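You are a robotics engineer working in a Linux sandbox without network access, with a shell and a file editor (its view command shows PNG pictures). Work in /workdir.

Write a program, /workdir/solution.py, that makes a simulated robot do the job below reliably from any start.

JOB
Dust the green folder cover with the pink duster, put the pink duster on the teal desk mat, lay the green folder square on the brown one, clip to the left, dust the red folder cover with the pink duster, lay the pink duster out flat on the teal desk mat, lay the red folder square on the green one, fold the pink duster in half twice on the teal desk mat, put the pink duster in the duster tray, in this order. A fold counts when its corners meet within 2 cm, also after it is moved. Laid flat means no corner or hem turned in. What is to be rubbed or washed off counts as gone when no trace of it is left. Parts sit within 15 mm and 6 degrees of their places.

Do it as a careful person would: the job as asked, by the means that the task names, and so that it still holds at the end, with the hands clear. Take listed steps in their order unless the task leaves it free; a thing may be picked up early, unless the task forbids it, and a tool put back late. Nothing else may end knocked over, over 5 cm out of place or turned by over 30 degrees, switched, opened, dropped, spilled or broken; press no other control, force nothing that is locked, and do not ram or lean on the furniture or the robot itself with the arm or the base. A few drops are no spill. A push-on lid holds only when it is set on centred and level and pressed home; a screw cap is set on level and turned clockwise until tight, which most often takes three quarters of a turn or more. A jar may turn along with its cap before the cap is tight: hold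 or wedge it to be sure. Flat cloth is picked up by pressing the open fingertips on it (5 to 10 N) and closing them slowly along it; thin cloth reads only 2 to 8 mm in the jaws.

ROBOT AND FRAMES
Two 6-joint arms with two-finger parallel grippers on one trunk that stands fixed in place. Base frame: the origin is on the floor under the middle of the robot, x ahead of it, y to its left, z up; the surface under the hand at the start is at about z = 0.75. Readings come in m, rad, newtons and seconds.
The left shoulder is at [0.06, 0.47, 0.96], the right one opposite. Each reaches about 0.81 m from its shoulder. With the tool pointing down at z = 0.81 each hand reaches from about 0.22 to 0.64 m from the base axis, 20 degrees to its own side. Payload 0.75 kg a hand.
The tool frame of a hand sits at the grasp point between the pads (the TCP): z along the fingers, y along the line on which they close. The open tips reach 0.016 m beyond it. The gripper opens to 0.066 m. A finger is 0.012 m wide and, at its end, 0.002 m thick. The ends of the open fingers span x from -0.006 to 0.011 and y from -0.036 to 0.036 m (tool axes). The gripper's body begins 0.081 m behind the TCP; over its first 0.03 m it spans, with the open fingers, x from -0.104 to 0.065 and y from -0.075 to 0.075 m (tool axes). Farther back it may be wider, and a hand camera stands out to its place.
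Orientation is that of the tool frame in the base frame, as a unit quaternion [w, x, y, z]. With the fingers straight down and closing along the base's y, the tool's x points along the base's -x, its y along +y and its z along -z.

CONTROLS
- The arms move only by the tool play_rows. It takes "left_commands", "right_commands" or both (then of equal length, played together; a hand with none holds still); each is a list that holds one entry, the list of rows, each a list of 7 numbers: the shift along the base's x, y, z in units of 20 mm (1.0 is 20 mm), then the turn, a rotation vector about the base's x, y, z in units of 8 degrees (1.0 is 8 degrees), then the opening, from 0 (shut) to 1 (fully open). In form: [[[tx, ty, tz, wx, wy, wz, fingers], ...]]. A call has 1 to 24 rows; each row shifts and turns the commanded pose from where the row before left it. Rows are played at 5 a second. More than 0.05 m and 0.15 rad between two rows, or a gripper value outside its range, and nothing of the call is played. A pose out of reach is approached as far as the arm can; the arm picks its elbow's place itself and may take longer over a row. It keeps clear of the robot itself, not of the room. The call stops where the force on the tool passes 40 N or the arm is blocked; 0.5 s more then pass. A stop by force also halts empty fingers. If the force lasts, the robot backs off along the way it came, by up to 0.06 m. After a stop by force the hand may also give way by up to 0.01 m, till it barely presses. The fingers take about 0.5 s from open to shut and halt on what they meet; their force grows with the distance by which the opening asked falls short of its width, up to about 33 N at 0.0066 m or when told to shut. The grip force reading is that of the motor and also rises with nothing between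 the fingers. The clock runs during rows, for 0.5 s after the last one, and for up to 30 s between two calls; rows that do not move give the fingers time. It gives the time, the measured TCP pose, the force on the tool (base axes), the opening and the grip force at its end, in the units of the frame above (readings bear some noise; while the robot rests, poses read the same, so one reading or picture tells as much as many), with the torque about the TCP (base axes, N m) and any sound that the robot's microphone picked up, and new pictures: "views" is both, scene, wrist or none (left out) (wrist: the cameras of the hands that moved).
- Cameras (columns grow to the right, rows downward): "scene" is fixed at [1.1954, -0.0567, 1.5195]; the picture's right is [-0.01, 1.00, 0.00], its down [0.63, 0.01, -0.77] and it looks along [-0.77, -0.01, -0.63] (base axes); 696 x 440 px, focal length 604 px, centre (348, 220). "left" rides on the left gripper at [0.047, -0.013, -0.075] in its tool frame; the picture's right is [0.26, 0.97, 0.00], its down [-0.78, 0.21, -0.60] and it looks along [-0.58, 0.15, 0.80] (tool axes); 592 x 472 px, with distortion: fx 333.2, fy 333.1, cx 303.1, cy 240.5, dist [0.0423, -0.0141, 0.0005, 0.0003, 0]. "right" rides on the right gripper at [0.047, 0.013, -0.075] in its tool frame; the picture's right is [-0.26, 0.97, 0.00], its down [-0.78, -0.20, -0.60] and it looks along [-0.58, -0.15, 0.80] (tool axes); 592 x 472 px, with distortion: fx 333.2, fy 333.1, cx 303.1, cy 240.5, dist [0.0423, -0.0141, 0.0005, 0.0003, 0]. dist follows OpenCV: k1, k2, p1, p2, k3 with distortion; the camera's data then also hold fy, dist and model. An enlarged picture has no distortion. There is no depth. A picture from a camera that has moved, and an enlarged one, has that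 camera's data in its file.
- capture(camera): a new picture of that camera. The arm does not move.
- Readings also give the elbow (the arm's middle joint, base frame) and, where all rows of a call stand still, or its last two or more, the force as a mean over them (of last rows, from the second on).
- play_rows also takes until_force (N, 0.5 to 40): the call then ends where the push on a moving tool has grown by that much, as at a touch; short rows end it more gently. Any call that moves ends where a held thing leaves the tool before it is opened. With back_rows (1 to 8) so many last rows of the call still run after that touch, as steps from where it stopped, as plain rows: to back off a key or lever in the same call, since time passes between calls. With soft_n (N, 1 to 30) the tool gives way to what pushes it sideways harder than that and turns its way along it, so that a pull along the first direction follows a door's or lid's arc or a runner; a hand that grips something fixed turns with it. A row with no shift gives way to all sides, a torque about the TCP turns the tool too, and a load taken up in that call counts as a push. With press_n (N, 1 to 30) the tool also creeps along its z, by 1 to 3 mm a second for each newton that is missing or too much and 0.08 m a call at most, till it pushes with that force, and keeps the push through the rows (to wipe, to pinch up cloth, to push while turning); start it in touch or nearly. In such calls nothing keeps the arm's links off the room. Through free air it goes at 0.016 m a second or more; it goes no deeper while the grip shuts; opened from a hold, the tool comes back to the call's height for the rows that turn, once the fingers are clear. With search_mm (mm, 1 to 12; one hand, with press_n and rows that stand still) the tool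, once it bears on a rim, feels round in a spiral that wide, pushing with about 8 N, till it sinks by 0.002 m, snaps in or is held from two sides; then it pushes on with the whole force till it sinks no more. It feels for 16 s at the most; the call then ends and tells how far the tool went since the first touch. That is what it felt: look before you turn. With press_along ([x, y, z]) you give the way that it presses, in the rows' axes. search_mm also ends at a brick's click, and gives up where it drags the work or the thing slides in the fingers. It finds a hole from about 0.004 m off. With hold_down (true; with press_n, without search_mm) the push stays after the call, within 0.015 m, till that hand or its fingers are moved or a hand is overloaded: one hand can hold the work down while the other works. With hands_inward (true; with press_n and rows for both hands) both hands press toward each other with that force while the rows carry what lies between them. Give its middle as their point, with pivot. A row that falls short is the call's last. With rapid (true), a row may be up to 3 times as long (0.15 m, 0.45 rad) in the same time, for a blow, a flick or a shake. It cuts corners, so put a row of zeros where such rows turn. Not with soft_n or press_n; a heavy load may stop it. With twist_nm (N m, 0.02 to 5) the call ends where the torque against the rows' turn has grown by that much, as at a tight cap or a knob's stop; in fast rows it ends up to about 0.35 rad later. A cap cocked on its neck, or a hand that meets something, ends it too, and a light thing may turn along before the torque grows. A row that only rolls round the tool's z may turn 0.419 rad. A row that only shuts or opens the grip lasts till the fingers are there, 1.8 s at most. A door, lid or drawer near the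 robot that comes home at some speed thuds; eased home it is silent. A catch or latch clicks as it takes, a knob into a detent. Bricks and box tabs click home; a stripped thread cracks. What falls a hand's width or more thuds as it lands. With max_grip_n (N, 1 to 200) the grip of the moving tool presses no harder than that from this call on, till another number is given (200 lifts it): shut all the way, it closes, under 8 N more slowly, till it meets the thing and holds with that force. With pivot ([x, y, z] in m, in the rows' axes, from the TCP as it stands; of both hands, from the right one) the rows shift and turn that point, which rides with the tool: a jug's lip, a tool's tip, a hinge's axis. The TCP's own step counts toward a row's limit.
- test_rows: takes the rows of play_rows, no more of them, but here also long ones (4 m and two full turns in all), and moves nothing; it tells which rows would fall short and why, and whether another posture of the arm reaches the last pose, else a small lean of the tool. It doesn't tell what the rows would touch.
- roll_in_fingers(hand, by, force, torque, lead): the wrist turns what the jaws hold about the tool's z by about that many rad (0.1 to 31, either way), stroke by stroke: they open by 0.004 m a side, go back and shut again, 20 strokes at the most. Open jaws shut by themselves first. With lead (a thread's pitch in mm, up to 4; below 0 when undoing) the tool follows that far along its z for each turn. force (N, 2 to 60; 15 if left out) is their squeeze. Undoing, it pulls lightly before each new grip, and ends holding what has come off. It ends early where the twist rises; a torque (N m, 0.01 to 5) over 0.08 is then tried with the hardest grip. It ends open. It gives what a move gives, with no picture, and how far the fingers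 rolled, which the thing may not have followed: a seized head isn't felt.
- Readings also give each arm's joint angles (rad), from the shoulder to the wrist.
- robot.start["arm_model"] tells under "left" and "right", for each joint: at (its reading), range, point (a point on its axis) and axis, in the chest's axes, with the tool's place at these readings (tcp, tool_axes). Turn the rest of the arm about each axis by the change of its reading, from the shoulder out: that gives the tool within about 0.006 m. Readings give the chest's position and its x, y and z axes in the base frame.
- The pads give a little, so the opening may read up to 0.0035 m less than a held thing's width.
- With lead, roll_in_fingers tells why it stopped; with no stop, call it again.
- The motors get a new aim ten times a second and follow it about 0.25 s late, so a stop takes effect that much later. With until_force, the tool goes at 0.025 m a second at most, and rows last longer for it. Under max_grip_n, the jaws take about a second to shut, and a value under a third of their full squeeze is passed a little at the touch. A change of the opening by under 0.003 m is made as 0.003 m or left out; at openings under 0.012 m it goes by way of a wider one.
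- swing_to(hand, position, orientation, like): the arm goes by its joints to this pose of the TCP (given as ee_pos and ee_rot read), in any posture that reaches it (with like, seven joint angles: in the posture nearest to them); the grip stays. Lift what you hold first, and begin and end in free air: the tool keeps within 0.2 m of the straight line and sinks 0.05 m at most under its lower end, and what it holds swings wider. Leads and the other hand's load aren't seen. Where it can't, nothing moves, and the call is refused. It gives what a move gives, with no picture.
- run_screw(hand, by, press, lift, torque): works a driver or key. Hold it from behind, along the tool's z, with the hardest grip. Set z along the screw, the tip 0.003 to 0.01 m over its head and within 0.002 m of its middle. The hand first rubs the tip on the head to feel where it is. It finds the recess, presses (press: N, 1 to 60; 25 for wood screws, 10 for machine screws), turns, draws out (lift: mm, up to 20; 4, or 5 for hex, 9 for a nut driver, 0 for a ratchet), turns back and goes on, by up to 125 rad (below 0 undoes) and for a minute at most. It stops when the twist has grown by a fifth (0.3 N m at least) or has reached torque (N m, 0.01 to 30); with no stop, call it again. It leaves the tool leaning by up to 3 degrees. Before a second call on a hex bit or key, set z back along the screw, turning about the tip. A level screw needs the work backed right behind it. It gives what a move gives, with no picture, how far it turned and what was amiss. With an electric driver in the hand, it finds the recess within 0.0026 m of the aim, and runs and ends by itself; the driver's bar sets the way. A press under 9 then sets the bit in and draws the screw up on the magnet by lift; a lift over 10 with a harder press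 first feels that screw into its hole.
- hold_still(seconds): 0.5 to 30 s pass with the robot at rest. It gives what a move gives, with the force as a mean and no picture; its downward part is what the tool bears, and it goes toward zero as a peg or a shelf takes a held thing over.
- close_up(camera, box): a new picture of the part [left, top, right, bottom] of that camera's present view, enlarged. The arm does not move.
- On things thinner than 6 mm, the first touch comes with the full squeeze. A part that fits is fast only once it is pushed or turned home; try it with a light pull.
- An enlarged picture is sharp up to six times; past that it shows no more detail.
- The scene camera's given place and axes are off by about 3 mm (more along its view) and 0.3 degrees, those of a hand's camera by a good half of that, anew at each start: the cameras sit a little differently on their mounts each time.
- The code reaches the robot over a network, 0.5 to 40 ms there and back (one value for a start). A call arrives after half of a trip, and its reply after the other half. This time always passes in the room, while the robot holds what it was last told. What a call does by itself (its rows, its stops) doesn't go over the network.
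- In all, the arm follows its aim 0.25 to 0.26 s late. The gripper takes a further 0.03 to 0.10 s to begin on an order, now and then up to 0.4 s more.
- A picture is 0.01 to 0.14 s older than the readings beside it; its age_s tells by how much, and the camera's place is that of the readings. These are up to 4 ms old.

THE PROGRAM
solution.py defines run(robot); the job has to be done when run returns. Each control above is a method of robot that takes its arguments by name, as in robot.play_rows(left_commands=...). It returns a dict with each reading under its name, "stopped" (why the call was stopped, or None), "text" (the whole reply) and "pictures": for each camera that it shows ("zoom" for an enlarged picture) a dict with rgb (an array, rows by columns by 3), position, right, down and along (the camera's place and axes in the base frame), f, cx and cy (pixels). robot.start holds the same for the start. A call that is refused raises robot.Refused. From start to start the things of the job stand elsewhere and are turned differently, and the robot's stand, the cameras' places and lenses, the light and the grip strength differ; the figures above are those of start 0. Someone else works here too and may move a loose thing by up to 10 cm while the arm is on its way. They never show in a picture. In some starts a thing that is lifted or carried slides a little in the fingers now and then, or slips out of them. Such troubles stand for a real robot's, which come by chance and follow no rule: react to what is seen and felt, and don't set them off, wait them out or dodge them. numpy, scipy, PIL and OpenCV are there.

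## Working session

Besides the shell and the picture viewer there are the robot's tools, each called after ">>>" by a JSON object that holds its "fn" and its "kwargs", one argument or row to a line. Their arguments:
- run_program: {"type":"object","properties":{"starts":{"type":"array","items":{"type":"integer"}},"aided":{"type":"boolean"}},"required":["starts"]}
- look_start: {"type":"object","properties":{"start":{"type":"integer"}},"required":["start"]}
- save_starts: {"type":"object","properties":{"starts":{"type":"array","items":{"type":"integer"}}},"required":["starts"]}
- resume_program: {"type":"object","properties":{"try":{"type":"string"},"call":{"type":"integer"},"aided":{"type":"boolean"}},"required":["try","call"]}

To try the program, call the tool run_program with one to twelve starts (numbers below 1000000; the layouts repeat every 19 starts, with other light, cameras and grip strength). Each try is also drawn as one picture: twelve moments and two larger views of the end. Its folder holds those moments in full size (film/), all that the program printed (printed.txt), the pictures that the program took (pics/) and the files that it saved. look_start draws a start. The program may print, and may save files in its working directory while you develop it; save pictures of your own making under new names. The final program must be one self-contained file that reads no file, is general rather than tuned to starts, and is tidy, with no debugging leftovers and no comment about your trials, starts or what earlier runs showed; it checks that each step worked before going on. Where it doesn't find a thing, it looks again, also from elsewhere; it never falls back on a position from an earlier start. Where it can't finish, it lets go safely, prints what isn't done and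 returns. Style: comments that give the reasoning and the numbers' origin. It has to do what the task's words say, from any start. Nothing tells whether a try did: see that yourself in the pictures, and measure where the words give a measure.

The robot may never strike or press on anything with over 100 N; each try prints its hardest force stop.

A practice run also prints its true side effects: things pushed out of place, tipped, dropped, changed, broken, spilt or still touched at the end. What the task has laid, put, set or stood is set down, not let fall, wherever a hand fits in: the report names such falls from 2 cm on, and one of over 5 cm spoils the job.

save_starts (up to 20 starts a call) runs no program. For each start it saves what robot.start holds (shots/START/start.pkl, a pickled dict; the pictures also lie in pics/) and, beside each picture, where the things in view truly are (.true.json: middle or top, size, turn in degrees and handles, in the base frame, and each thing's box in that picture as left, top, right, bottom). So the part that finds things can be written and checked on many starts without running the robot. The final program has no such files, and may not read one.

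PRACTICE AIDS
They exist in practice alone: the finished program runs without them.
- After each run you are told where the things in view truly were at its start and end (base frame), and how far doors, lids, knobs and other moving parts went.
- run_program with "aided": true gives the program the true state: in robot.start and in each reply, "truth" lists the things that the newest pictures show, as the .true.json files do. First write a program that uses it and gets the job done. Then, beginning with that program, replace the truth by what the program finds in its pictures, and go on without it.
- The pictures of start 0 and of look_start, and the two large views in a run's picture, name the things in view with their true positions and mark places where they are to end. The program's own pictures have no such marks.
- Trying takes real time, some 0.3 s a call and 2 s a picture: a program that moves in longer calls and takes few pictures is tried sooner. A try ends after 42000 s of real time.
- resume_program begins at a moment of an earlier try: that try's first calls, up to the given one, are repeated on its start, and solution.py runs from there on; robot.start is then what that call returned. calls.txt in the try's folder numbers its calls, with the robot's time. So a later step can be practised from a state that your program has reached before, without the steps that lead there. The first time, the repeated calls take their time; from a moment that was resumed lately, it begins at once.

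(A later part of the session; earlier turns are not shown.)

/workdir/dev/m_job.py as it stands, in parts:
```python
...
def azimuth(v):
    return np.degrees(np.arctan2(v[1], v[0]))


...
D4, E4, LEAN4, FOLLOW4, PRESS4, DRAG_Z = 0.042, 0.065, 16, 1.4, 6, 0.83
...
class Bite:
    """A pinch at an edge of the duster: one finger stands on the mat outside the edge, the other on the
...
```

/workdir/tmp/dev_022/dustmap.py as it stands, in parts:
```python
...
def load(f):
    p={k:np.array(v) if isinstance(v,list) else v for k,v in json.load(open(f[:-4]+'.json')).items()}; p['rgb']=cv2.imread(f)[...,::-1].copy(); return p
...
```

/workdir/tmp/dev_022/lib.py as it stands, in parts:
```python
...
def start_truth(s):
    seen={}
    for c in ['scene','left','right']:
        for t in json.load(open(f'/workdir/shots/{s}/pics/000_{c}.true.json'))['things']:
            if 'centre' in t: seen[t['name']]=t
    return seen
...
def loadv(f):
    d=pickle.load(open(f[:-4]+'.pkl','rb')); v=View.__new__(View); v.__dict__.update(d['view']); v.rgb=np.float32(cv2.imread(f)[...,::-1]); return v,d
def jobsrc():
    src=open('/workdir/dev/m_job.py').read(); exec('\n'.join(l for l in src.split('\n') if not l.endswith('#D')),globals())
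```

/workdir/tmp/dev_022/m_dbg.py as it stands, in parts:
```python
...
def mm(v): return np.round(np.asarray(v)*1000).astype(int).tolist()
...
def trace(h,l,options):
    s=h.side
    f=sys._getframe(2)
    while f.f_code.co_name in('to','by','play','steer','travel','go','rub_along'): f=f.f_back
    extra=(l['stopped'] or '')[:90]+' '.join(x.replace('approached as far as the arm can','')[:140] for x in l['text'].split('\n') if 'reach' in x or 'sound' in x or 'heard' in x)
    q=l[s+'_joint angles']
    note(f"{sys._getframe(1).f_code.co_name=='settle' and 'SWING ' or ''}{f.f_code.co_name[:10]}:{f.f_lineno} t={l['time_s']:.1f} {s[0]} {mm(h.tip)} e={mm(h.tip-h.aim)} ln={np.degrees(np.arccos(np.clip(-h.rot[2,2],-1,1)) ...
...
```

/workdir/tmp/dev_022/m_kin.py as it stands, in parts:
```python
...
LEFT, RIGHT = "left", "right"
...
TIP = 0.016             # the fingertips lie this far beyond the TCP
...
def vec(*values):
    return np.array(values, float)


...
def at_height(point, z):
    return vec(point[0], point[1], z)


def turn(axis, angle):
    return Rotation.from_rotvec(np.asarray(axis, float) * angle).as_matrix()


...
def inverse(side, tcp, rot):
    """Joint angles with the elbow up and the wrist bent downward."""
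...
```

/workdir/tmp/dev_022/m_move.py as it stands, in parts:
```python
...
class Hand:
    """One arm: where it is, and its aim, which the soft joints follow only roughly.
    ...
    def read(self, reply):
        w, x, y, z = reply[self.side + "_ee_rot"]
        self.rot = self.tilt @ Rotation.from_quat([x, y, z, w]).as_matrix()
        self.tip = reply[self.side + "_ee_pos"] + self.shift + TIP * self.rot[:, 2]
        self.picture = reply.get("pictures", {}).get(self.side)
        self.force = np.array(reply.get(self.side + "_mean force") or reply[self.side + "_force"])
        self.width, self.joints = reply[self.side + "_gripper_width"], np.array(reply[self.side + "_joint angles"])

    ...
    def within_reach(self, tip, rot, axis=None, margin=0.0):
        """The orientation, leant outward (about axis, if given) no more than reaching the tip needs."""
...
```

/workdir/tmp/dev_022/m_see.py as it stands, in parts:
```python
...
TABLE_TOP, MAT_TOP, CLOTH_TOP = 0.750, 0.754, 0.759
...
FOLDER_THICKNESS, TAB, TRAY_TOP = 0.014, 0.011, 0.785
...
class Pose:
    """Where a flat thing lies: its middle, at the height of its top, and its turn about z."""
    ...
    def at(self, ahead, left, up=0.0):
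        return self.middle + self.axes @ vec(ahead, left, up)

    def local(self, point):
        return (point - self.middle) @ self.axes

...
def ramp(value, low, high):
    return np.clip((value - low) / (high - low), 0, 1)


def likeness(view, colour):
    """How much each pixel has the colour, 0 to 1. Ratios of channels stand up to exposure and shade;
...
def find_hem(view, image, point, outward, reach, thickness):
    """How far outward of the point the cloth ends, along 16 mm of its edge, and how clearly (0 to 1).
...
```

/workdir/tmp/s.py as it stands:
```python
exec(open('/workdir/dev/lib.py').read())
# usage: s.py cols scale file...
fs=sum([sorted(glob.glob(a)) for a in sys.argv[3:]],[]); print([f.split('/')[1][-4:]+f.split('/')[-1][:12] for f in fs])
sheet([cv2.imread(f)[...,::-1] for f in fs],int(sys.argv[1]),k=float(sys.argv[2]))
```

```bash
cd /workdir && sed -n '/### put the duster in the tray/,$p' runs/023_start6014/trace.txt | grep "^into_tray\|^let_go\|^pinch\|^## \|^# " | head -40 | cut -c1-150; ls runs/023_start6014 | tr '\n' ' '
```

```text
## find from_scene pale [386 131 785] -2.9 0.95
# cal left 85 [1 4 -1] [-2.  -1.  -0.7]
# spine 8 0.94
## spine [[296 -256 773] [303 -263 759] [302 -256 757] [301 -251 778]] 0.27 0.79 gap=12
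pinch:896 t=462.0 l [353 -106 803] e=[-6 8 -9] ln=41 F=[-5 16 2] w=50.0 g=0  
# off low left [-6 8 41] w 50.0
## low [[296 -256 773] [303 -263 759] [302 -256 757] [301 -251 778]] 0.27 0.79 gap=12
pinch:898 t=463.0 l [357 -115 784] e=[-9 7 -9] ln=41 F=[-5 16 4] w=50.0 g=0  
pinch:899 t=464.1 l [361 -118 769] e=[-7 3 -4] ln=41 F=[0 -3 3] w=50.0 g=0  
# off down left [2 -4 8] w 50.0
## down [[296 -255 773] [303 -263 759] [302 -256 757] [301 -251 778]] 0.27 0.79 gap=12
pinch:904 t=466.9 l [374 -148 764] e=[4 8 -10] ln=46 F=[-5 16 11] w=14.4 g=23  
# off shut left [15 -34 2] w 14.4
## shut [[295 -261 773] [304 -266 757] [302 -257 757] [298 -251 777]] 0.22 0.794 gap=16
pinch:909 t=468.2 l [372 -150 787] e=[-3 10 -22] ln=45 F=[4 -14 -7] w=13.3 g=21  
# off lifted left [12 -36 25] w 13.3
## lifted [[295 -262 773] [304 -266 757] [302 -257 757] [297 -252 777]] 0.21 0.818 gap=16
# moved? pale [0 0 0] 0.74
into_tray:1370 t=470.7 l [357 18 823] e=[-6 6 -7] ln=40 F=[4 -10 -5] w=12.9 g=20  
## wall [[274 -77 770] [283 -88 758] [283 -78 757] [275 -62 774]] 0.19 0.856 gap=27
## wall tray[384 124 767]-3/0
# moved? pale [2 -1 0] 0.48
# tray moved? False
into_tray:1376 t=473.1 l [362 115 802] e=[0 0 0] ln=45 F=[3 -7 -5] w=12.9 g=19 q4=-2.0 left hand out of reach : row 9 (row 9: joint 6 at its end (1 is
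into_tray:1376 t=473.8 l [363 115 802] e=[0 0 0] ln=45 F=[3 -7 -5] w=12.9 g=19 q4=-2.0 left hand out of reach : row 1 (row 1: joint 6 at its end (1 is
## in1 [[270 35 789] [278 23 795] [280 21 788] [270 42 786]] 0.18 0.832 gap=23
## in1 tray[384 124 767]-3/0
into_tray:1379 t=474.6 l [364 115 802] e=[0 0 0] ln=45 F=[3 -8 -5] w=12.9 g=19 q4=-2.0 left hand out of reach : row 1 (row 1: joint 6 at its end (1 is
into_tray:1379 t=475.3 l [364 116 802] e=[0 0 0] ln=45 F=[3 -5 -6] w=12.9 g=19 q4=-2.0 left hand out of reach : row 1 (row 1: joint 6 at its end (1 is
into_tray:1379 t=476.1 l [364 117 801] e=[0 0 0] ln=45 F=[2 -4 -5] w=12.6 g=19 q4=-2.0 left hand out of reach : row 1 (row 1: joint 6 at its end (1 is
into_tray:1379 t=476.8 l [364 118 802] e=[0 0 0] ln=45 F=[2 -6 -5] w=12.6 g=19 q4=-2.0 left hand out of reach : row 1 (row 1: joint 6 at its end (1 is
into_tray:1379 t=477.7 l [365 119 801] e=[0 0 0] ln=45 F=[3 -7 -6] w=12.9 g=19 q4=-2.0 left hand out of reach : row 1 (row 1: joint 6 at its end (1 is
into_tray:1379 t=478.4 l [366 122 800] e=[0 0 0] ln=45 F=[3 -5 -8] w=12.6 g=19 q4=-2.0 left hand out of reach : row 1 (row 1: joint 6 at its end (1 is
into_tray:1379 t=479.2 l [365 124 799] e=[0 0 0] ln=44 F=[2 -6 -7] w=12.6 g=19 q4=-2.0 left hand out of reach : row 1 (row 1: joint 6 at its end (1 is
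into_tray:1379 t=479.9 l [366 126 800] e=[0 0 0] ln=44 F=[3 -7 -6] w=12.6 g=19 q4=-2.0 left hand out of reach : row 1 (row 1: joint 6 at its end (1 is
into_tray:1379 t=480.6 l [367 128 800] e=[0 0 0] ln=44 F=[3 -5 -6] w=12.6 g=19 q4=-2.0 left hand out of reach : row 1 (row 1: joint 6 at its end (1 is
into_tray:1379 t=481.3 l [367 129 799] e=[0 0 0] ln=44 F=[3 -7 -4] w=12.6 g=19 q4=-2.0 left hand out of reach : row 1 (row 1: joint 6 at its end (1 is
into_tray:1379 t=482.1 l [367 130 799] e=[0 0 0] ln=44 F=[3 -8 -4] w=12.6 g=19 q4=-2.0 left hand out of reach : row 1 (row 1: joint 6 at its end (1 is
## in [[272 36 780] [281 22 780] [283 22 773] [274 46 779]] 0.2 0.83 gap=26
## in tray[384 124 767]-3/0
calls.txt film film.png pics printed.txt solution.py trace.txt v001_slid_scene.pkl v001_slid_scene.png v002_slid_scene.pkl v002_slid_scene.png v003_V1_right.pkl v003_V1_right.png v004_V2_right.pkl v004_V2_right.png v005_tab_scene.pkl v005_tab_scene.png v006_raised_scene.pkl v006_raised_scene.png v007_carried_scene.pkl v007_carried_scene.png v008_lowered_scene.pkl v008_lowered_scene.png v009_square_scene.pkl v009_square_scene.png v010_square_scene.pkl v010_square_scene.png v011_slid_scene.pkl v011_slid_scene.png v012_slid_scene.pkl v012_slid_scene.png v013_V1_right.pkl v013_V1_right.png v014_V2_right.pkl v014_V2_right.png v015_tab_scene.pkl v015_tab_scene.png v016_raised_scene.pkl v016_raised_scene.png v017_carried_scene.pkl v017_carried_scene.png v018_lowered_scene.pkl v018_lowered_scene.png v019_square_scene.pkl v019_square_scene.png v020_square_scene.pkl v020_square_scene.png v021_wrist_left.pkl v021_wrist_left.png v022_wrist_right.pkl v022_wrist_right.png v023_bottom_left.pkl v023_bottom_left.png v024_bottom_right.pkl v024_bottom_right.png v025_fold1_left.pkl v025_fold1_left.png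 v026_fold1_right.pkl v026_fold1_right.png v027_laid_scene.pkl v027_laid_scene.png v028_wrist_left.pkl v028_wrist_left.png v029_wrist_right.pkl v029_wrist_right.png v030_wrist_left.pkl v030_wrist_left.png v031_wrist_right.pkl v031_wrist_right.png v032_wrist_left.pkl v032_wrist_left.png v033_wrist_right.pkl v033_wrist_right.png v034_wrist_left.pkl v034_wrist_left.png v035_wrist_right.pkl v035_wrist_right.png v036_wrist_left.pkl v036_wrist_left.png v037_wrist_right.pkl v037_wrist_right.png v038_laid_scene.pkl v038_laid_scene.png v039_wrist_left.pkl v039_wrist_left.png v040_wrist_right.pkl v040_wrist_right.png v041_bottom_left.pkl v041_bottom_left.png v042_bottom_right.pkl v042_bottom_right.png v043_fold1_left.pkl v043_fold1_left.png v044_fold1_right.pkl v044_fold1_right.png v045_strip_scene.pkl v045_strip_scene.png v046_rehearse_right.pkl v046_rehearse_right.png v047_look2_right.pkl v047_look2_right.png v048_low_right.pkl v048_low_right.png v049_dragged_scene.pkl v049_dragged_scene.png v050_over2_right.pkl v050_over2_right.png v051_inspectA_right.pkl v051_inspectA_right.png v052_fold2_scene.pkl v052_fold2_scene.png v053_spine_left.pkl v053_spine_left.png v054_low_left.pkl v054_low_left.png v055_wall_scene.pkl v055_wall_scene.png v056_let_left.pkl v056_let_left.png v057_end_scene.pkl v057_end_scene.png 
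```

```bash
cd /workdir && python tmp/s.py 4 0.6 'runs/023_start6005/v03[578]*.png' 'runs/023_start6005/v036*.png' 'runs/023_start6006/v*over2*.png' 'runs/023_start6011/v*over2*.png' 'runs/023_start6016/v*over2*.png'; ls runs/023_start6019 runs/023_start6020 | grep png | tr '\n' ' '
```

```text
['6005v035_low_rig', '6005v037_over2_r', '6005v038_inspect', '6005v036_dragged', '6006v032_over2_r', '6011v039_over2_r', '6011v046_over2_r', '6016v042_over2_r']
film.png v001_slid_scene.png v002_V1_right.png v003_V2_right.png v004_tab_scene.png v005_raised_scene.png v006_carried_scene.png v007_lowered_scene.png v008_square_scene.png v009_square_scene.png v010_square_scene.png v011_slid_scene.png v012_V1_right.png v013_V2_right.png v014_tab_scene.png v015_raised_scene.png v016_carried_scene.png v017_lowered_scene.png v018_square_scene.png v019_square_scene.png v020_wrist_left.png v021_wrist_right.png v022_laid_scene.png v023_wrist_left.png v024_wrist_right.png v025_wrist_left.png v026_wrist_right.png v027_wrist_left.png v028_wrist_right.png v029_laid_scene.png v030_wrist_left.png v031_wrist_right.png v032_wrist_left.png v033_wrist_right.png v034_wrist_left.png v035_wrist_right.png v036_wrist_left.png v037_wrist_right.png v038_wrist_left.png v039_wrist_right.png v040_wrist_left.png v041_wrist_right.png v042_laid_scene.png v043_wrist_left.png v044_wrist_right.png v045_wrist_left.png v046_wrist_right.png v047_wrist_left.png v048_wrist_right.png v049_wrist_left.png v050_wrist_right.png v051_wrist_left.png v052_wrist_right.png v053_wrist_left.png v054_wrist_right.png film.png v001_slid_scene.png v002_slid_scene.png v003_V1_right.png v004_V2_right.png v005_tab_scene.png v006_raised_scene.png v007_carried_scene.png v008_lowered_scene.png v009_square_scene.png v010_square_scene.png v011_square_scene.png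 v012_slid_scene.png v013_slid_scene.png v014_slid_scene.png v015_V1_right.png v016_V2_right.png v017_tab_scene.png v018_raised_scene.png v019_carried_scene.png v020_lowered_scene.png v021_square_scene.png v022_square_scene.png v023_square_scene.png v024_square_scene.png v025_square_scene.png v026_wrist_left.png v027_wrist_right.png v028_laid_scene.png v029_low_right.png v030_low_right.png v031_low_right.png v032_low_right.png v033_low_right.png v034_low_right.png v035_laid_scene.png v036_low_right.png v037_low_right.png v038_low_right.png v039_low_right.png v040_low_right.png v041_low_right.png 
```

View /workdir/tmp/a.png

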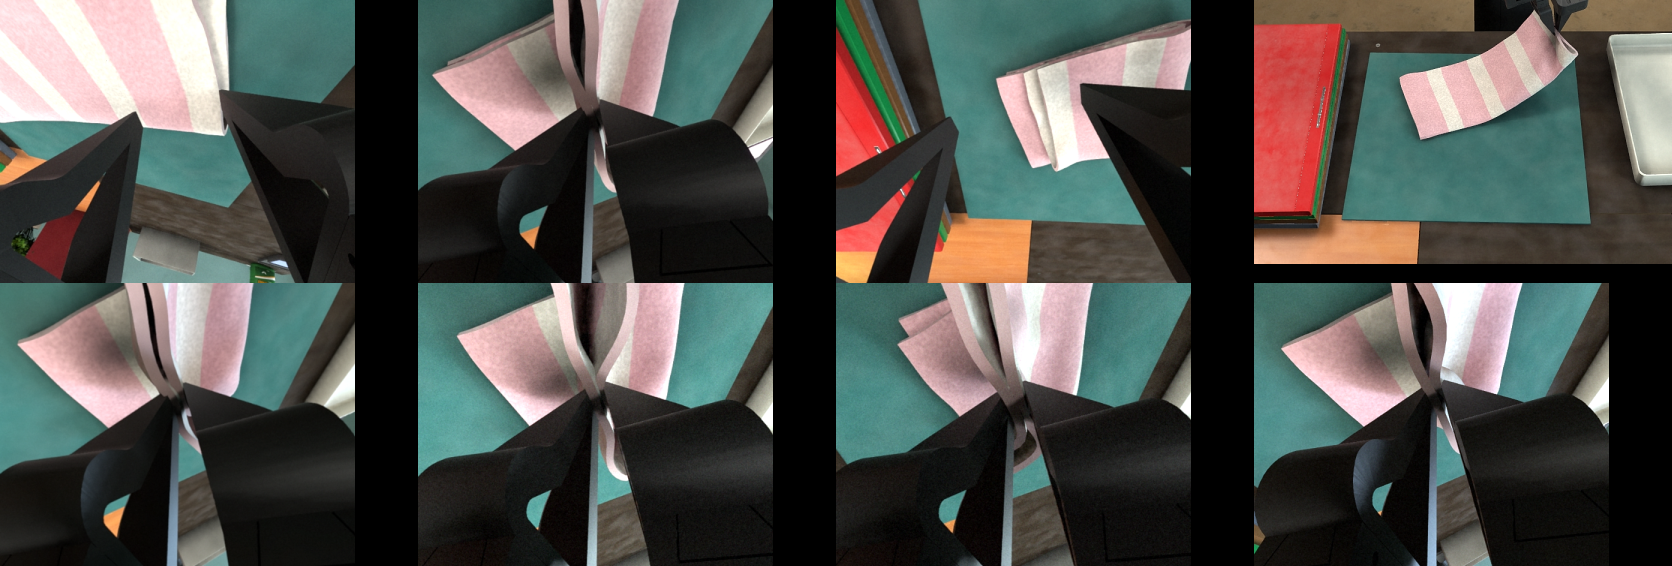

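```bash
cd /workdir && cat > tmp/w2.py <<'E'
exec(open('/workdir/dev/lib.py').read())
import re
for f in sorted(glob.glob('runs/019_*/v*over2*.png')+glob.glob('runs/02[23]_*/v*over2*.png')):
    v,d=loadv(f); T=d['truth']
    t=open(f.rsplit('/',1)[0]+'/trace.txt').read(); bias=np.array(re.search(r'# bias \[(.*)\]',t)[1].split(),float)/1000
    a=re.search(r'across \[\s*(\S+)\s+(\S+)\s*\] corner',t)
    if 'pink duster' not in T or not a: continue
    across=vec(float(a[1]),float(a[2]),0); ahead=np.cross(across,Z)
    o=np.array(T['pink duster']['own_corners'])+bias; c=at_height(o[2],MAT_TOP+.012); L=lambda p:np.array([(p-c)@ahead,(p-c)@across])*1000
    pale=likeness(v,'pale'); out=[]
    for g in ((0,0),(.012,.015),(-.012,-.022),(.015,-.02),(-.015,.015)):
        k=c+g[0]*ahead+g[1]*across; cl=[]
        for outward,inset,r in ((-across,ahead*.04,.04),(-ahead,across*.014,.03),(-across,ahead*.025,.010)):
            off,q=find_hem(v,pale,k+inset,outward,r,.011); k=k+outward*off*(q>.35); cl.append(q)
        out.append(L(k).round().astype(int).tolist())
    print(f[5:8],f[14:18],'true',np.minimum(L(o[1]),0).round(),out[0],'' if np.abs(np.array(out)-out[0]).max()<3 else out,np.round(cl,1)[-1])
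E
python tmp/w2.py; cat > tmp/k1.py <<'E'
exec(open('/workdir/dev/lib.py').read()); jobsrc()
import re
class R: pass
np.set_printoptions(precision=2)
for n in range(19):
    T=start_truth(n); r=R(); r.start=pickle.load(open(f'shots/{n}/start.pkl','rb')); h=Hand(r,LEFT)
    m=T['teal desk mat']; mat=Pose(*m['centre'][:2],MAT_TOP,np.radians(m['yaw']+90)); g=T['green folder']; tray=Pose(g['centre'][0],g['centre'][1]+.012,TRAY_TOP,np.radians(g['yaw']+89))
    far=ramp(mat.middle[1],-.19,-.11); hem=Pose(*mat.at(-0.118 + 0.022 * far, np.clip(-0.16 - mat.middle[1], -0.03, 0.03) - 0.012 * far), mat.yaw + np.radians(18) * far)
    c=hem.at(-.023,-.1485); drag=max(min(-.175,mat.middle[1]+float(sys.argv[2]))-c[1],.03); corner=c+hem.left*(drag-.012)
    fold=at_height(corner+hem.ahead*E4+hem.left*.148,.768); L=float(sys.argv[1])
    b=Bite(h,fold,-hem.left,azimuth(hem.ahead),D4,.008,L); st=np.clip(tray.local(fold)[0],-.04,.04)
    rot=turn(Z,tray.yaw-hem.yaw)@b.rot; rot2=turn(tray.ahead,-np.radians(32-L))@rot
    q=lambda tip,rot:inverse(LEFT,tip-TIP*rot[:,2],h.within_reach(tip,rot))[3:]
    print(n,mm(fold[:2]) if 0 else np.round(fold[:2],2),'fwd %2.0f'%np.degrees(np.arcsin(b.rot[:,2]@hem.ahead)),q(b.tip,b.rot),q(at_height(tray.at(st,-.12),.83),rot),q(at_height(tray.at(st,-.008),.795),rot2),q(at_height(tray.at(st,.046),.776),rot2),q(at_height(tray.at(st,.06),.87),rot2))
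E
python tmp/k1.py 16 0
```

```text
019 4009 true [-1. -5.] [2, -6]  0.9
019 4011 true [-0. -7.] [5, -14]  1.0
019 4012 true [-3. -6.] [-4, -4]  0.9
019 4015 true [-1. -5.] [2, -10]  0.9
019 4016 true [-3. -6.] [0, -10]  0.9
019 4017 true [ 0. -6.] [0, -8]  0.9
019 4019 true [ -1. -12.] [-1, -14]  0.9
019 4022 true [ 0. -5.] [3, -7]  0.9
019 4026 true [ 0. -8.] [3, -10]  0.9
019 4027 true [ -4. -10.] [0, -11]  0.9
022 2030 true [-5. -6.] [-8, -2]  0.9
022 3011 true [-3. -6.] [-2, -9]  0.9
022 4020 true [ 0. -8.] [-4, -16]  0.9
022 4022 true [-2. -9.] [1, -11]  0.9
022 4023 true [-1. -4.] [-3, -3]  0.9
022 5001 true [ 0. -2.] [0, -7]  1.0
022 5003 true [  0. -11.] [1, -15]  0.9
022 5009 true [ 0. -5.] [1, -4]  0.9
022 5014 true [ 0. -6.] [2, -11]  1.0
022 5015 true [ 0. -5.] [1, -10]  0.9
022 5017 true [-4. -9.] [-2, -15]  0.9
022 5018 true [ 0. -8.] [2, -9]  0.9
023 6005 true [ 0. -9.] [8, -21]  0.9
023 6005 true [ 0. -9.] [7, -18]  0.9
023 6006 true [-2. -4.] [3, -9]  1.0
023 6008 true [-2. -4.] [-1, -9]  0.9
023 6009 true [ 0. -2.] [-3, -4]  0.9
023 6011 true [-2. -3.] [1, -7]  0.9
023 6011 true [ 0. -8.] [2, -10] [[2, -10], [12, 60], [2, -10], [2, -10], [2, -10]] 1.0
023 6013 true [ -5. -11.] [-4, -14]  1.0
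023 6014 true [ 0. -6.] [-1, -8]  0.9
023 6016 true [ -2. -11.] [0, -9]  0.9
023 6017 true [-1. -8.] [2, -12]  0.9
023 6021 true [-2. -4.] [3, -7]  1.0
0 [ 0.42 -0.03] fwd  0 [-0.11  0.99 -1.2 ] [-0.3   0.89 -0.41] [-0.82  0.79  0.4 ] [-0.82  0.81  0.55] [-0.67  1.02  0.35]
1 [ 0.41 -0.03] fwd  0 [-0.11  0.97 -1.19] [-0.3   0.81 -0.49] [-0.91  0.7   0.44] [-0.92  0.72  0.62] [-0.71  0.94  0.35]
2 [ 0.4  -0.03] fwd  0 [-0.1   0.94 -1.22] [-0.31  0.86 -0.41] [-0.85  0.76  0.43] [-0.85  0.78  0.59] [-0.68  1.    0.37]
3 [ 0.35 -0.03] fwd  0 [-0.11  0.84 -1.2 ] [-0.26  0.84 -0.65] [-0.95  0.62  0.31] [-1.01  0.63  0.53] [-0.75  0.84  0.22]
4 [ 0.35 -0.05] fwd -0 [-0.17  0.95 -0.95] [-0.24  0.88 -0.69] [-0.94  0.61  0.25] [-1.01  0.62  0.47] [-0.75  0.82  0.16]
5 [ 0.38 -0.03] fwd  0 [-0.13  0.91 -1.13] [-0.26  0.86 -0.63] [-0.93  0.64  0.31] [-0.98  0.65  0.52] [-0.74  0.86  0.22]
6 [ 0.38 -0.06] fwd  3 [-0.13  1.01 -0.97] [-0.22  0.84 -0.67] [-0.95  0.59  0.3 ] [-1.02  0.6   0.52] [-0.75  0.81  0.21]
7 [ 0.4  -0.03] fwd  0 [-0.1   0.94 -1.22] [-0.3   0.86 -0.46] [-0.86  0.74  0.4 ] [-0.87  0.75  0.57] [-0.69  0.97  0.33]
8 [ 0.41 -0.03] fwd  0 [-0.1   0.99 -1.2 ] [-0.27  0.84 -0.6 ] [-0.94  0.65  0.35] [-0.98  0.66  0.55] [-0.74  0.88  0.26]
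9 [ 0.37 -0.06] fwd  0 [-0.16  1.01 -0.97] [-0.22  0.94 -0.74] [-0.89  0.61  0.14] [-0.99  0.61  0.37] [-0.74  0.8   0.08]
10 [ 0.36 -0.1 ] fwd 32 [ 0.6   0.88 -1.67] [ 0.73  0.62 -1.77] [2.48 0.29 2.73] [2.89 0.4  2.41] [2.29 0.1  3.04]
11 [ 0.4  -0.03] fwd  0 [-0.1   0.94 -1.22] [-0.29  0.95 -0.4 ] [-0.78  0.83  0.34] [-0.78  0.85  0.49] [-0.66  1.05  0.31]
12 [ 0.4  -0.03] fwd  0 [-0.11  0.95 -1.18] [-0.29  0.9  -0.45] [-0.83  0.77  0.36] [-0.84  0.78  0.52] [-0.68  0.99  0.31]
13 [ 0.47 -0.03] fwd 32 [ 0.6   0.99 -1.74] [ 0.6   0.3  -1.32] [-2.23  0.33  1.67] [-2.15  0.44  1.74] [-1.4   0.4   0.97]
14 [ 0.35 -0.05] fwd -0 [-0.17  0.95 -0.95] [-0.25  0.85 -0.7 ] [-0.97  0.59  0.28] [-1.05  0.6   0.52] [-0.76  0.81  0.18]
15 [ 0.39 -0.03] fwd -0 [-0.13  0.94 -1.11] [-0.28  0.84 -0.56] [-0.92  0.67  0.36] [-0.95  0.69  0.56] [-0.73  0.9   0.28]
16 [ 0.39 -0.03] fwd  0 [-0.09  0.93 -1.25] [-0.31  0.8  -0.43] [-0.9   0.72  0.49] [-0.9   0.74  0.66] [-0.69  0.97  0.4 ]
17 [ 0.42 -0.03] fwd  0 [-0.11  1.   -1.18] [-0.3   0.92 -0.4 ] [-0.8   0.81  0.37] [-0.8   0.83  0.52] [-0.66  1.04  0.33]
18 [ 0.43 -0.03] fwd  4 [-0.03  0.98 -1.27] [-0.26  0.77 -0.49] [-0.94  0.66  0.48] [-0.96  0.68  0.66] [-0.73  0.9   0.38]
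```

```bash
cd /workdir && for a in "16 .022" "20 .022" "24 .022"; do echo $a; python tmp/k1.py $a | grep "^\(6\|9\|10\|13\|14\|17\|18\) "; done; grep -c "out of reach" runs/02[23]_*/trace.txt | tr '\n' ' ' | sed 's/runs.//g;s/.trace.txt//g;s/_start/ /g'; echo; grep "out of reach" runs/022_start4023/trace.txt | cut -c1-150 | awk 'NR%5==1'; for f in runs/02[23]_*/trace.txt; do sed -n '/### put the duster in the tray/,$p' $f | grep "^pinch" | tail -1 | grep -o "l \[.*w=[0-9.]*" | sed "s|^|${f:14:4} |"; done
```

```text
16 .022
6 [ 0.38 -0.04] fwd  0 [-0.18  0.98 -0.9 ] [-0.25  0.89 -0.64] [-0.91  0.65  0.26] [-0.97  0.66  0.47] [-0.73  0.86  0.19]
9 [ 0.37 -0.04] fwd  0 [-0.18  0.94 -0.94] [-0.22  0.94 -0.74] [-0.89  0.61  0.14] [-0.99  0.61  0.37] [-0.74  0.8   0.08]
10 [ 0.36 -0.08] fwd 11 [ 0.06  0.93 -1.19] [ 0.01  0.78 -1.04] [-1.08  0.29  0.17] [-1.44  0.32  0.65] [-0.79  0.47 -0.02]
13 [ 0.47 -0.03] fwd 32 [ 0.6   0.99 -1.74] [ 0.6   0.3  -1.32] [-2.23  0.33  1.67] [-2.15  0.44  1.74] [-1.4   0.4   0.97]
14 [ 0.35 -0.04] fwd -0 [-0.18  0.92 -0.94] [-0.25  0.85 -0.7 ] [-0.97  0.59  0.28] [-1.05  0.6   0.52] [-0.76  0.81  0.18]
17 [ 0.42 -0.03] fwd  0 [-0.11  1.   -1.18] [-0.3   0.92 -0.4 ] [-0.8   0.81  0.37] [-0.8   0.83  0.52] [-0.66  1.04  0.33]
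18 [ 0.43 -0.03] fwd  4 [-0.03  0.98 -1.27] [-0.26  0.77 -0.49] [-0.94  0.66  0.48] [-0.96  0.68  0.66] [-0.73  0.9   0.38]
20 .022
6 [ 0.38 -0.04] fwd  0 [-0.25  0.88 -0.84] [-0.35  0.82 -0.55] [-0.91  0.65  0.26] [-0.97  0.66  0.47] [-0.73  0.86  0.19]
9 [ 0.37 -0.04] fwd  0 [-0.25  0.84 -0.87] [-0.31  0.86 -0.67] [-0.89  0.61  0.14] [-0.99  0.61  0.37] [-0.74  0.8   0.08]
10 [ 0.36 -0.08] fwd  3 [-0.15  0.94 -1.01] [-0.23  0.82 -0.82] [-0.93  0.49  0.07] [-1.11  0.48  0.37] [-0.76  0.67 -0.01]
13 [ 0.47 -0.03] fwd 18 [ 0.29  0.86 -1.52] [-0.2   0.48 -0.51] [-1.22  0.45  0.72] [-1.28  0.51  0.93] [-0.89  0.66  0.51]
14 [ 0.35 -0.04] fwd -0 [-0.25  0.81 -0.87] [-0.34  0.78 -0.61] [-0.97  0.59  0.28] [-1.05  0.6   0.52] [-0.76  0.81  0.18]
17 [ 0.42 -0.03] fwd  0 [-0.16  0.87 -1.13] [-0.39  0.88 -0.31] [-0.8   0.81  0.37] [-0.8   0.83  0.52] [-0.66  1.04  0.33]
18 [ 0.43 -0.03] fwd  0 [-0.14  0.89 -1.17] [-0.4   0.8  -0.35] [-0.87  0.73  0.42] [-0.88  0.75  0.59] [-0.69  0.97  0.35]
24 .022
6 [ 0.38 -0.04] fwd  0 [-0.34  0.78 -0.76] [-0.45  0.76 -0.45] [-0.91  0.65  0.26] [-0.97  0.66  0.47] [-0.73  0.86  0.19]
9 [ 0.37 -0.04] fwd  0 [-0.33  0.74 -0.79] [-0.4   0.79 -0.58] [-0.89  0.61  0.14] [-0.99  0.61  0.37] [-0.74  0.8   0.08]
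10 [ 0.36 -0.08] fwd  0 [-0.27  0.86 -0.91] [-0.36  0.79 -0.69] [-0.9   0.55  0.05] [-1.04  0.54  0.32] [-0.75  0.73 -0.01]
13 [ 0.47 -0.03] fwd  3 [-0.11  0.84 -1.17] [-0.47  0.81 -0.23] [-0.81  0.77  0.36] [-0.83  0.79  0.52] [-0.68  0.99  0.32]
14 [ 0.35 -0.04] fwd -0 [-0.34  0.72 -0.78] [-0.45  0.71 -0.5 ] [-0.97  0.59  0.28] [-1.05  0.6   0.52] [-0.76  0.81  0.18]
17 [ 0.42 -0.03] fwd  0 [-0.21  0.75 -1.08] [-0.5   0.84 -0.2 ] [-0.8   0.81  0.37] [-0.8   0.83  0.52] [-0.66  1.04  0.33]
18 [ 0.43 -0.03] fwd  0 [-0.2   0.76 -1.12] [-0.52  0.76 -0.24] [-0.87  0.73  0.42] [-0.88  0.75  0.59] [-0.69  0.97  0.35]
022 2030:0 022 3011:0 022 4020:0 022 4022:1 022 4023:20 022 5001:0 022 5003:0 022 5009:0 022 5014:0 022 5015:0 022 5017:0 022 5018:0 023 6005:0 023 6006:0 023 6008:22 023 6009:2 023 6011:0 023 6013:0 023 6014:13 023 6016:0 023 6017:0 023 6019:0 023 6020:0 023 6021:2 
push:1387 t=111.2 r [209 -524 813] e=[0 0 0] ln=0 F=[1 -1 4] w=65.8 g=0  right hand out of reach : row 3 (row 3: the arm would meet the robot's body; 
push:1390 t=114.8 r [208 -524 812] e=[0 0 0] ln=0 F=[-1 0 3] w=65.8 g=0  right hand out of reach : row 1 (row 1: the arm would meet the robot's body; 
push:1395 t=120.0 r [226 -522 789] e=[0 0 0] ln=0 F=[7 0 -4] w=65.8 g=0  right hand out of reach : row 1 (row 1: the arm would meet the robot's body; 
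push:1388 t=137.9 r [209 -524 812] e=[0 0 0] ln=0 F=[3 1 1] w=65.8 g=0  right hand out of reach : row 1 (row 1: the arm would meet the robot's body; s
2030 l [399 -81 786] e=[-4 12 -24] ln=17 F=[1 0 -6] w=9.5
3011 l [371 -105 788] e=[-2 11 -25] ln=20 F=[2 -4 -5] w=9.7
4020 l [411 -88 788] e=[-6 11 -24] ln=22 F=[0 0 -5] w=9.6
4022 l [490 -88 781] e=[-6 7 -29] ln=40 F=[8 -12 -6] w=8.6
4023 l [359 -95 790] e=[-4 12 -21] ln=18 F=[0 0 -5] w=9.4
5001 l [356 -105 787] e=[-6 11 -24] ln=19 F=[0 1 -6] w=8.8
5003 l [372 -108 791] e=[-6 12 -21] ln=23 F=[11 -17 -4] w=9.2
5009 l [407 -82 791] e=[-3 10 -19] ln=19 F=[12 -15 -4] w=9.0
5014 l [429 -97 794] e=[-4 9 -22] ln=36 F=[7 -15 -5] w=9.5
5015 l [455 -96 785] e=[-1 4 -24] ln=26 F=[4 -7 -4] w=9.4
5017 l [414 -91 788] e=[-4 8 -22] ln=23 F=[4 -5 -4] w=8.8
5018 l [417 -89 784] e=[-2 10 -21] ln=21 F=[9 -14 -5] w=8.9
6005 l [418 -89 784] e=[-4 10 -23] ln=28 F=[1 -2 -5] w=10.6
6011 l [412 -80 790] e=[-6 11 -20] ln=20 F=[-1 3 -5] w=9.2
6014 l [372 -150 787] e=[-3 10 -22] ln=45 F=[4 -14 -7] w=13.3
6016 l [425 -82 784] e=[-2 9 -25] ln=19 F=[1 0 -6] w=10.2
```

```bash
cd /workdir && grep "out of reach" runs/023_start6008/trace.txt | cut -c1-130 | awk 'NR%6==1'; python tmp/s.py 4 0.55 'runs/023_start6019/v*laid*.png' 'runs/023_start6020/v*laid*.png' 'runs/023_start6014/v*laid*.png' 'runs/023_start6016/v*laid*.png'; sed -n '/### fold the duster twice/,$p' runs/023_start6014/trace.txt | grep "^# off lifted\|^## laid\|^###\|^# err laid" | cut -c1-140;  sed -n '/### fold the duster twice/,$p' runs/023_start6016/trace.txt | grep "^# off lifted\|^## laid\|^###\|^# err laid" | cut -c1-140
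```

```text
pinch:898 t=420.2 l [411 -106 781] e=[1 5 0] ln=41 F=[4 -3 2] w=35.9 g=0  right hand out of reach : row 3 (row 3: the arm can't ta
pinch:899 t=422.3 l [410 -108 770] e=[2 4 6] ln=41 F=[3 -1 7] w=36.2 g=1  right hand out of reach : row 1 (row 1: the arm can't ta
pinch:909 t=433.9 l [412 -112 770] e=[-1 3 -16] ln=42 F=[12 -14 -1] w=8.1 g=20  right hand out of reach : row 1 (row 1: the arm ca
put_back:921 t=438.4 l [408 -110 782] e=[-4 1 -8] ln=41 F=[3 -5 2] w=7.8 g=20  right hand out of reach : row 1 (row 1: the arm can
['6019v022_laid_sc', '6019v029_laid_sc', '6019v042_laid_sc', '6020v028_laid_sc', '6020v035_laid_sc', '6014v027_laid_sc', '6014v038_laid_sc', '6016v027_laid_sc', '6016v030_laid_sc']
### fold the duster twice
# off lifted left [6 8 22] w 2.6
# off lifted right [1 0 45] w 3.0
### fold the duster twice
## laid [[287 -96 765] [311 -386 763] [310 -376 760] [289 -82 758]] 0.52 0.771 
# err laid short=134 filled=1.00 [-6 16] [-4 1] [132 6] [128 19]
# off lifted left [7 3 27] w 3.0
# off lifted right [3 2 50] w 4.8
# off lifted left [13 10 28] w 2.6
# off lifted right [2 -2 49] w 4.4
# off lifted left [11 8 29] w 3.0
# off lifted right [8 0 48] w 4.8
# off lifted left [17 3 25] w 3.0
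# off lifted right [7 1 46] w 4.1
# off lifted left [15 6 28] w 2.6
# off lifted right [5 -1 46] w 2.6
## laid [[300 -91 757] [310 -388 759] [578 -379 757] [549 -97 757]] 0.97 0.783 
# err laid short=13 filled=1.01 [-3 3] [-2 -2] [3 0] [11 4]
# off lifted left [11 0 33] w 2.6
# off lifted right [7 1 44] w 3.0
# off lifted right [-7 -34 25] w 5.9
### put the duster in the tray
# off lifted left [12 -36 25] w 13.3
### fold the duster twice
# off lifted left [4 3 29] w 2.6
# off lifted right [8 -4 43] w 2.6
### fold the duster twice
## laid [[319 -10 766] [401 -294 762] [399 -282 759] [319 3 758]] 0.52 0.774 
# err laid short=135 filled=1.00 [-7 14] [-6 6] [125 35] [118 51]
# off lifted left [12 5 27] w 2.9
# off lifted right [8 4 42] w 2.2
## laid [[337 50 759] [340 -241 758] [608 -235 757] [593 61 757]] 1.0 0.766 
# err laid short=8 filled=1.02 [-3 5] [-2 1] [0 1] [3 8]
# off lifted left [7 4 27] w 2.6
# off lifted right [6 -1 42] w 2.6
# off lifted right [-2 -38 25] w 3.8
### put the duster in the tray
# off lifted left [20 -32 22] w 10.2
```

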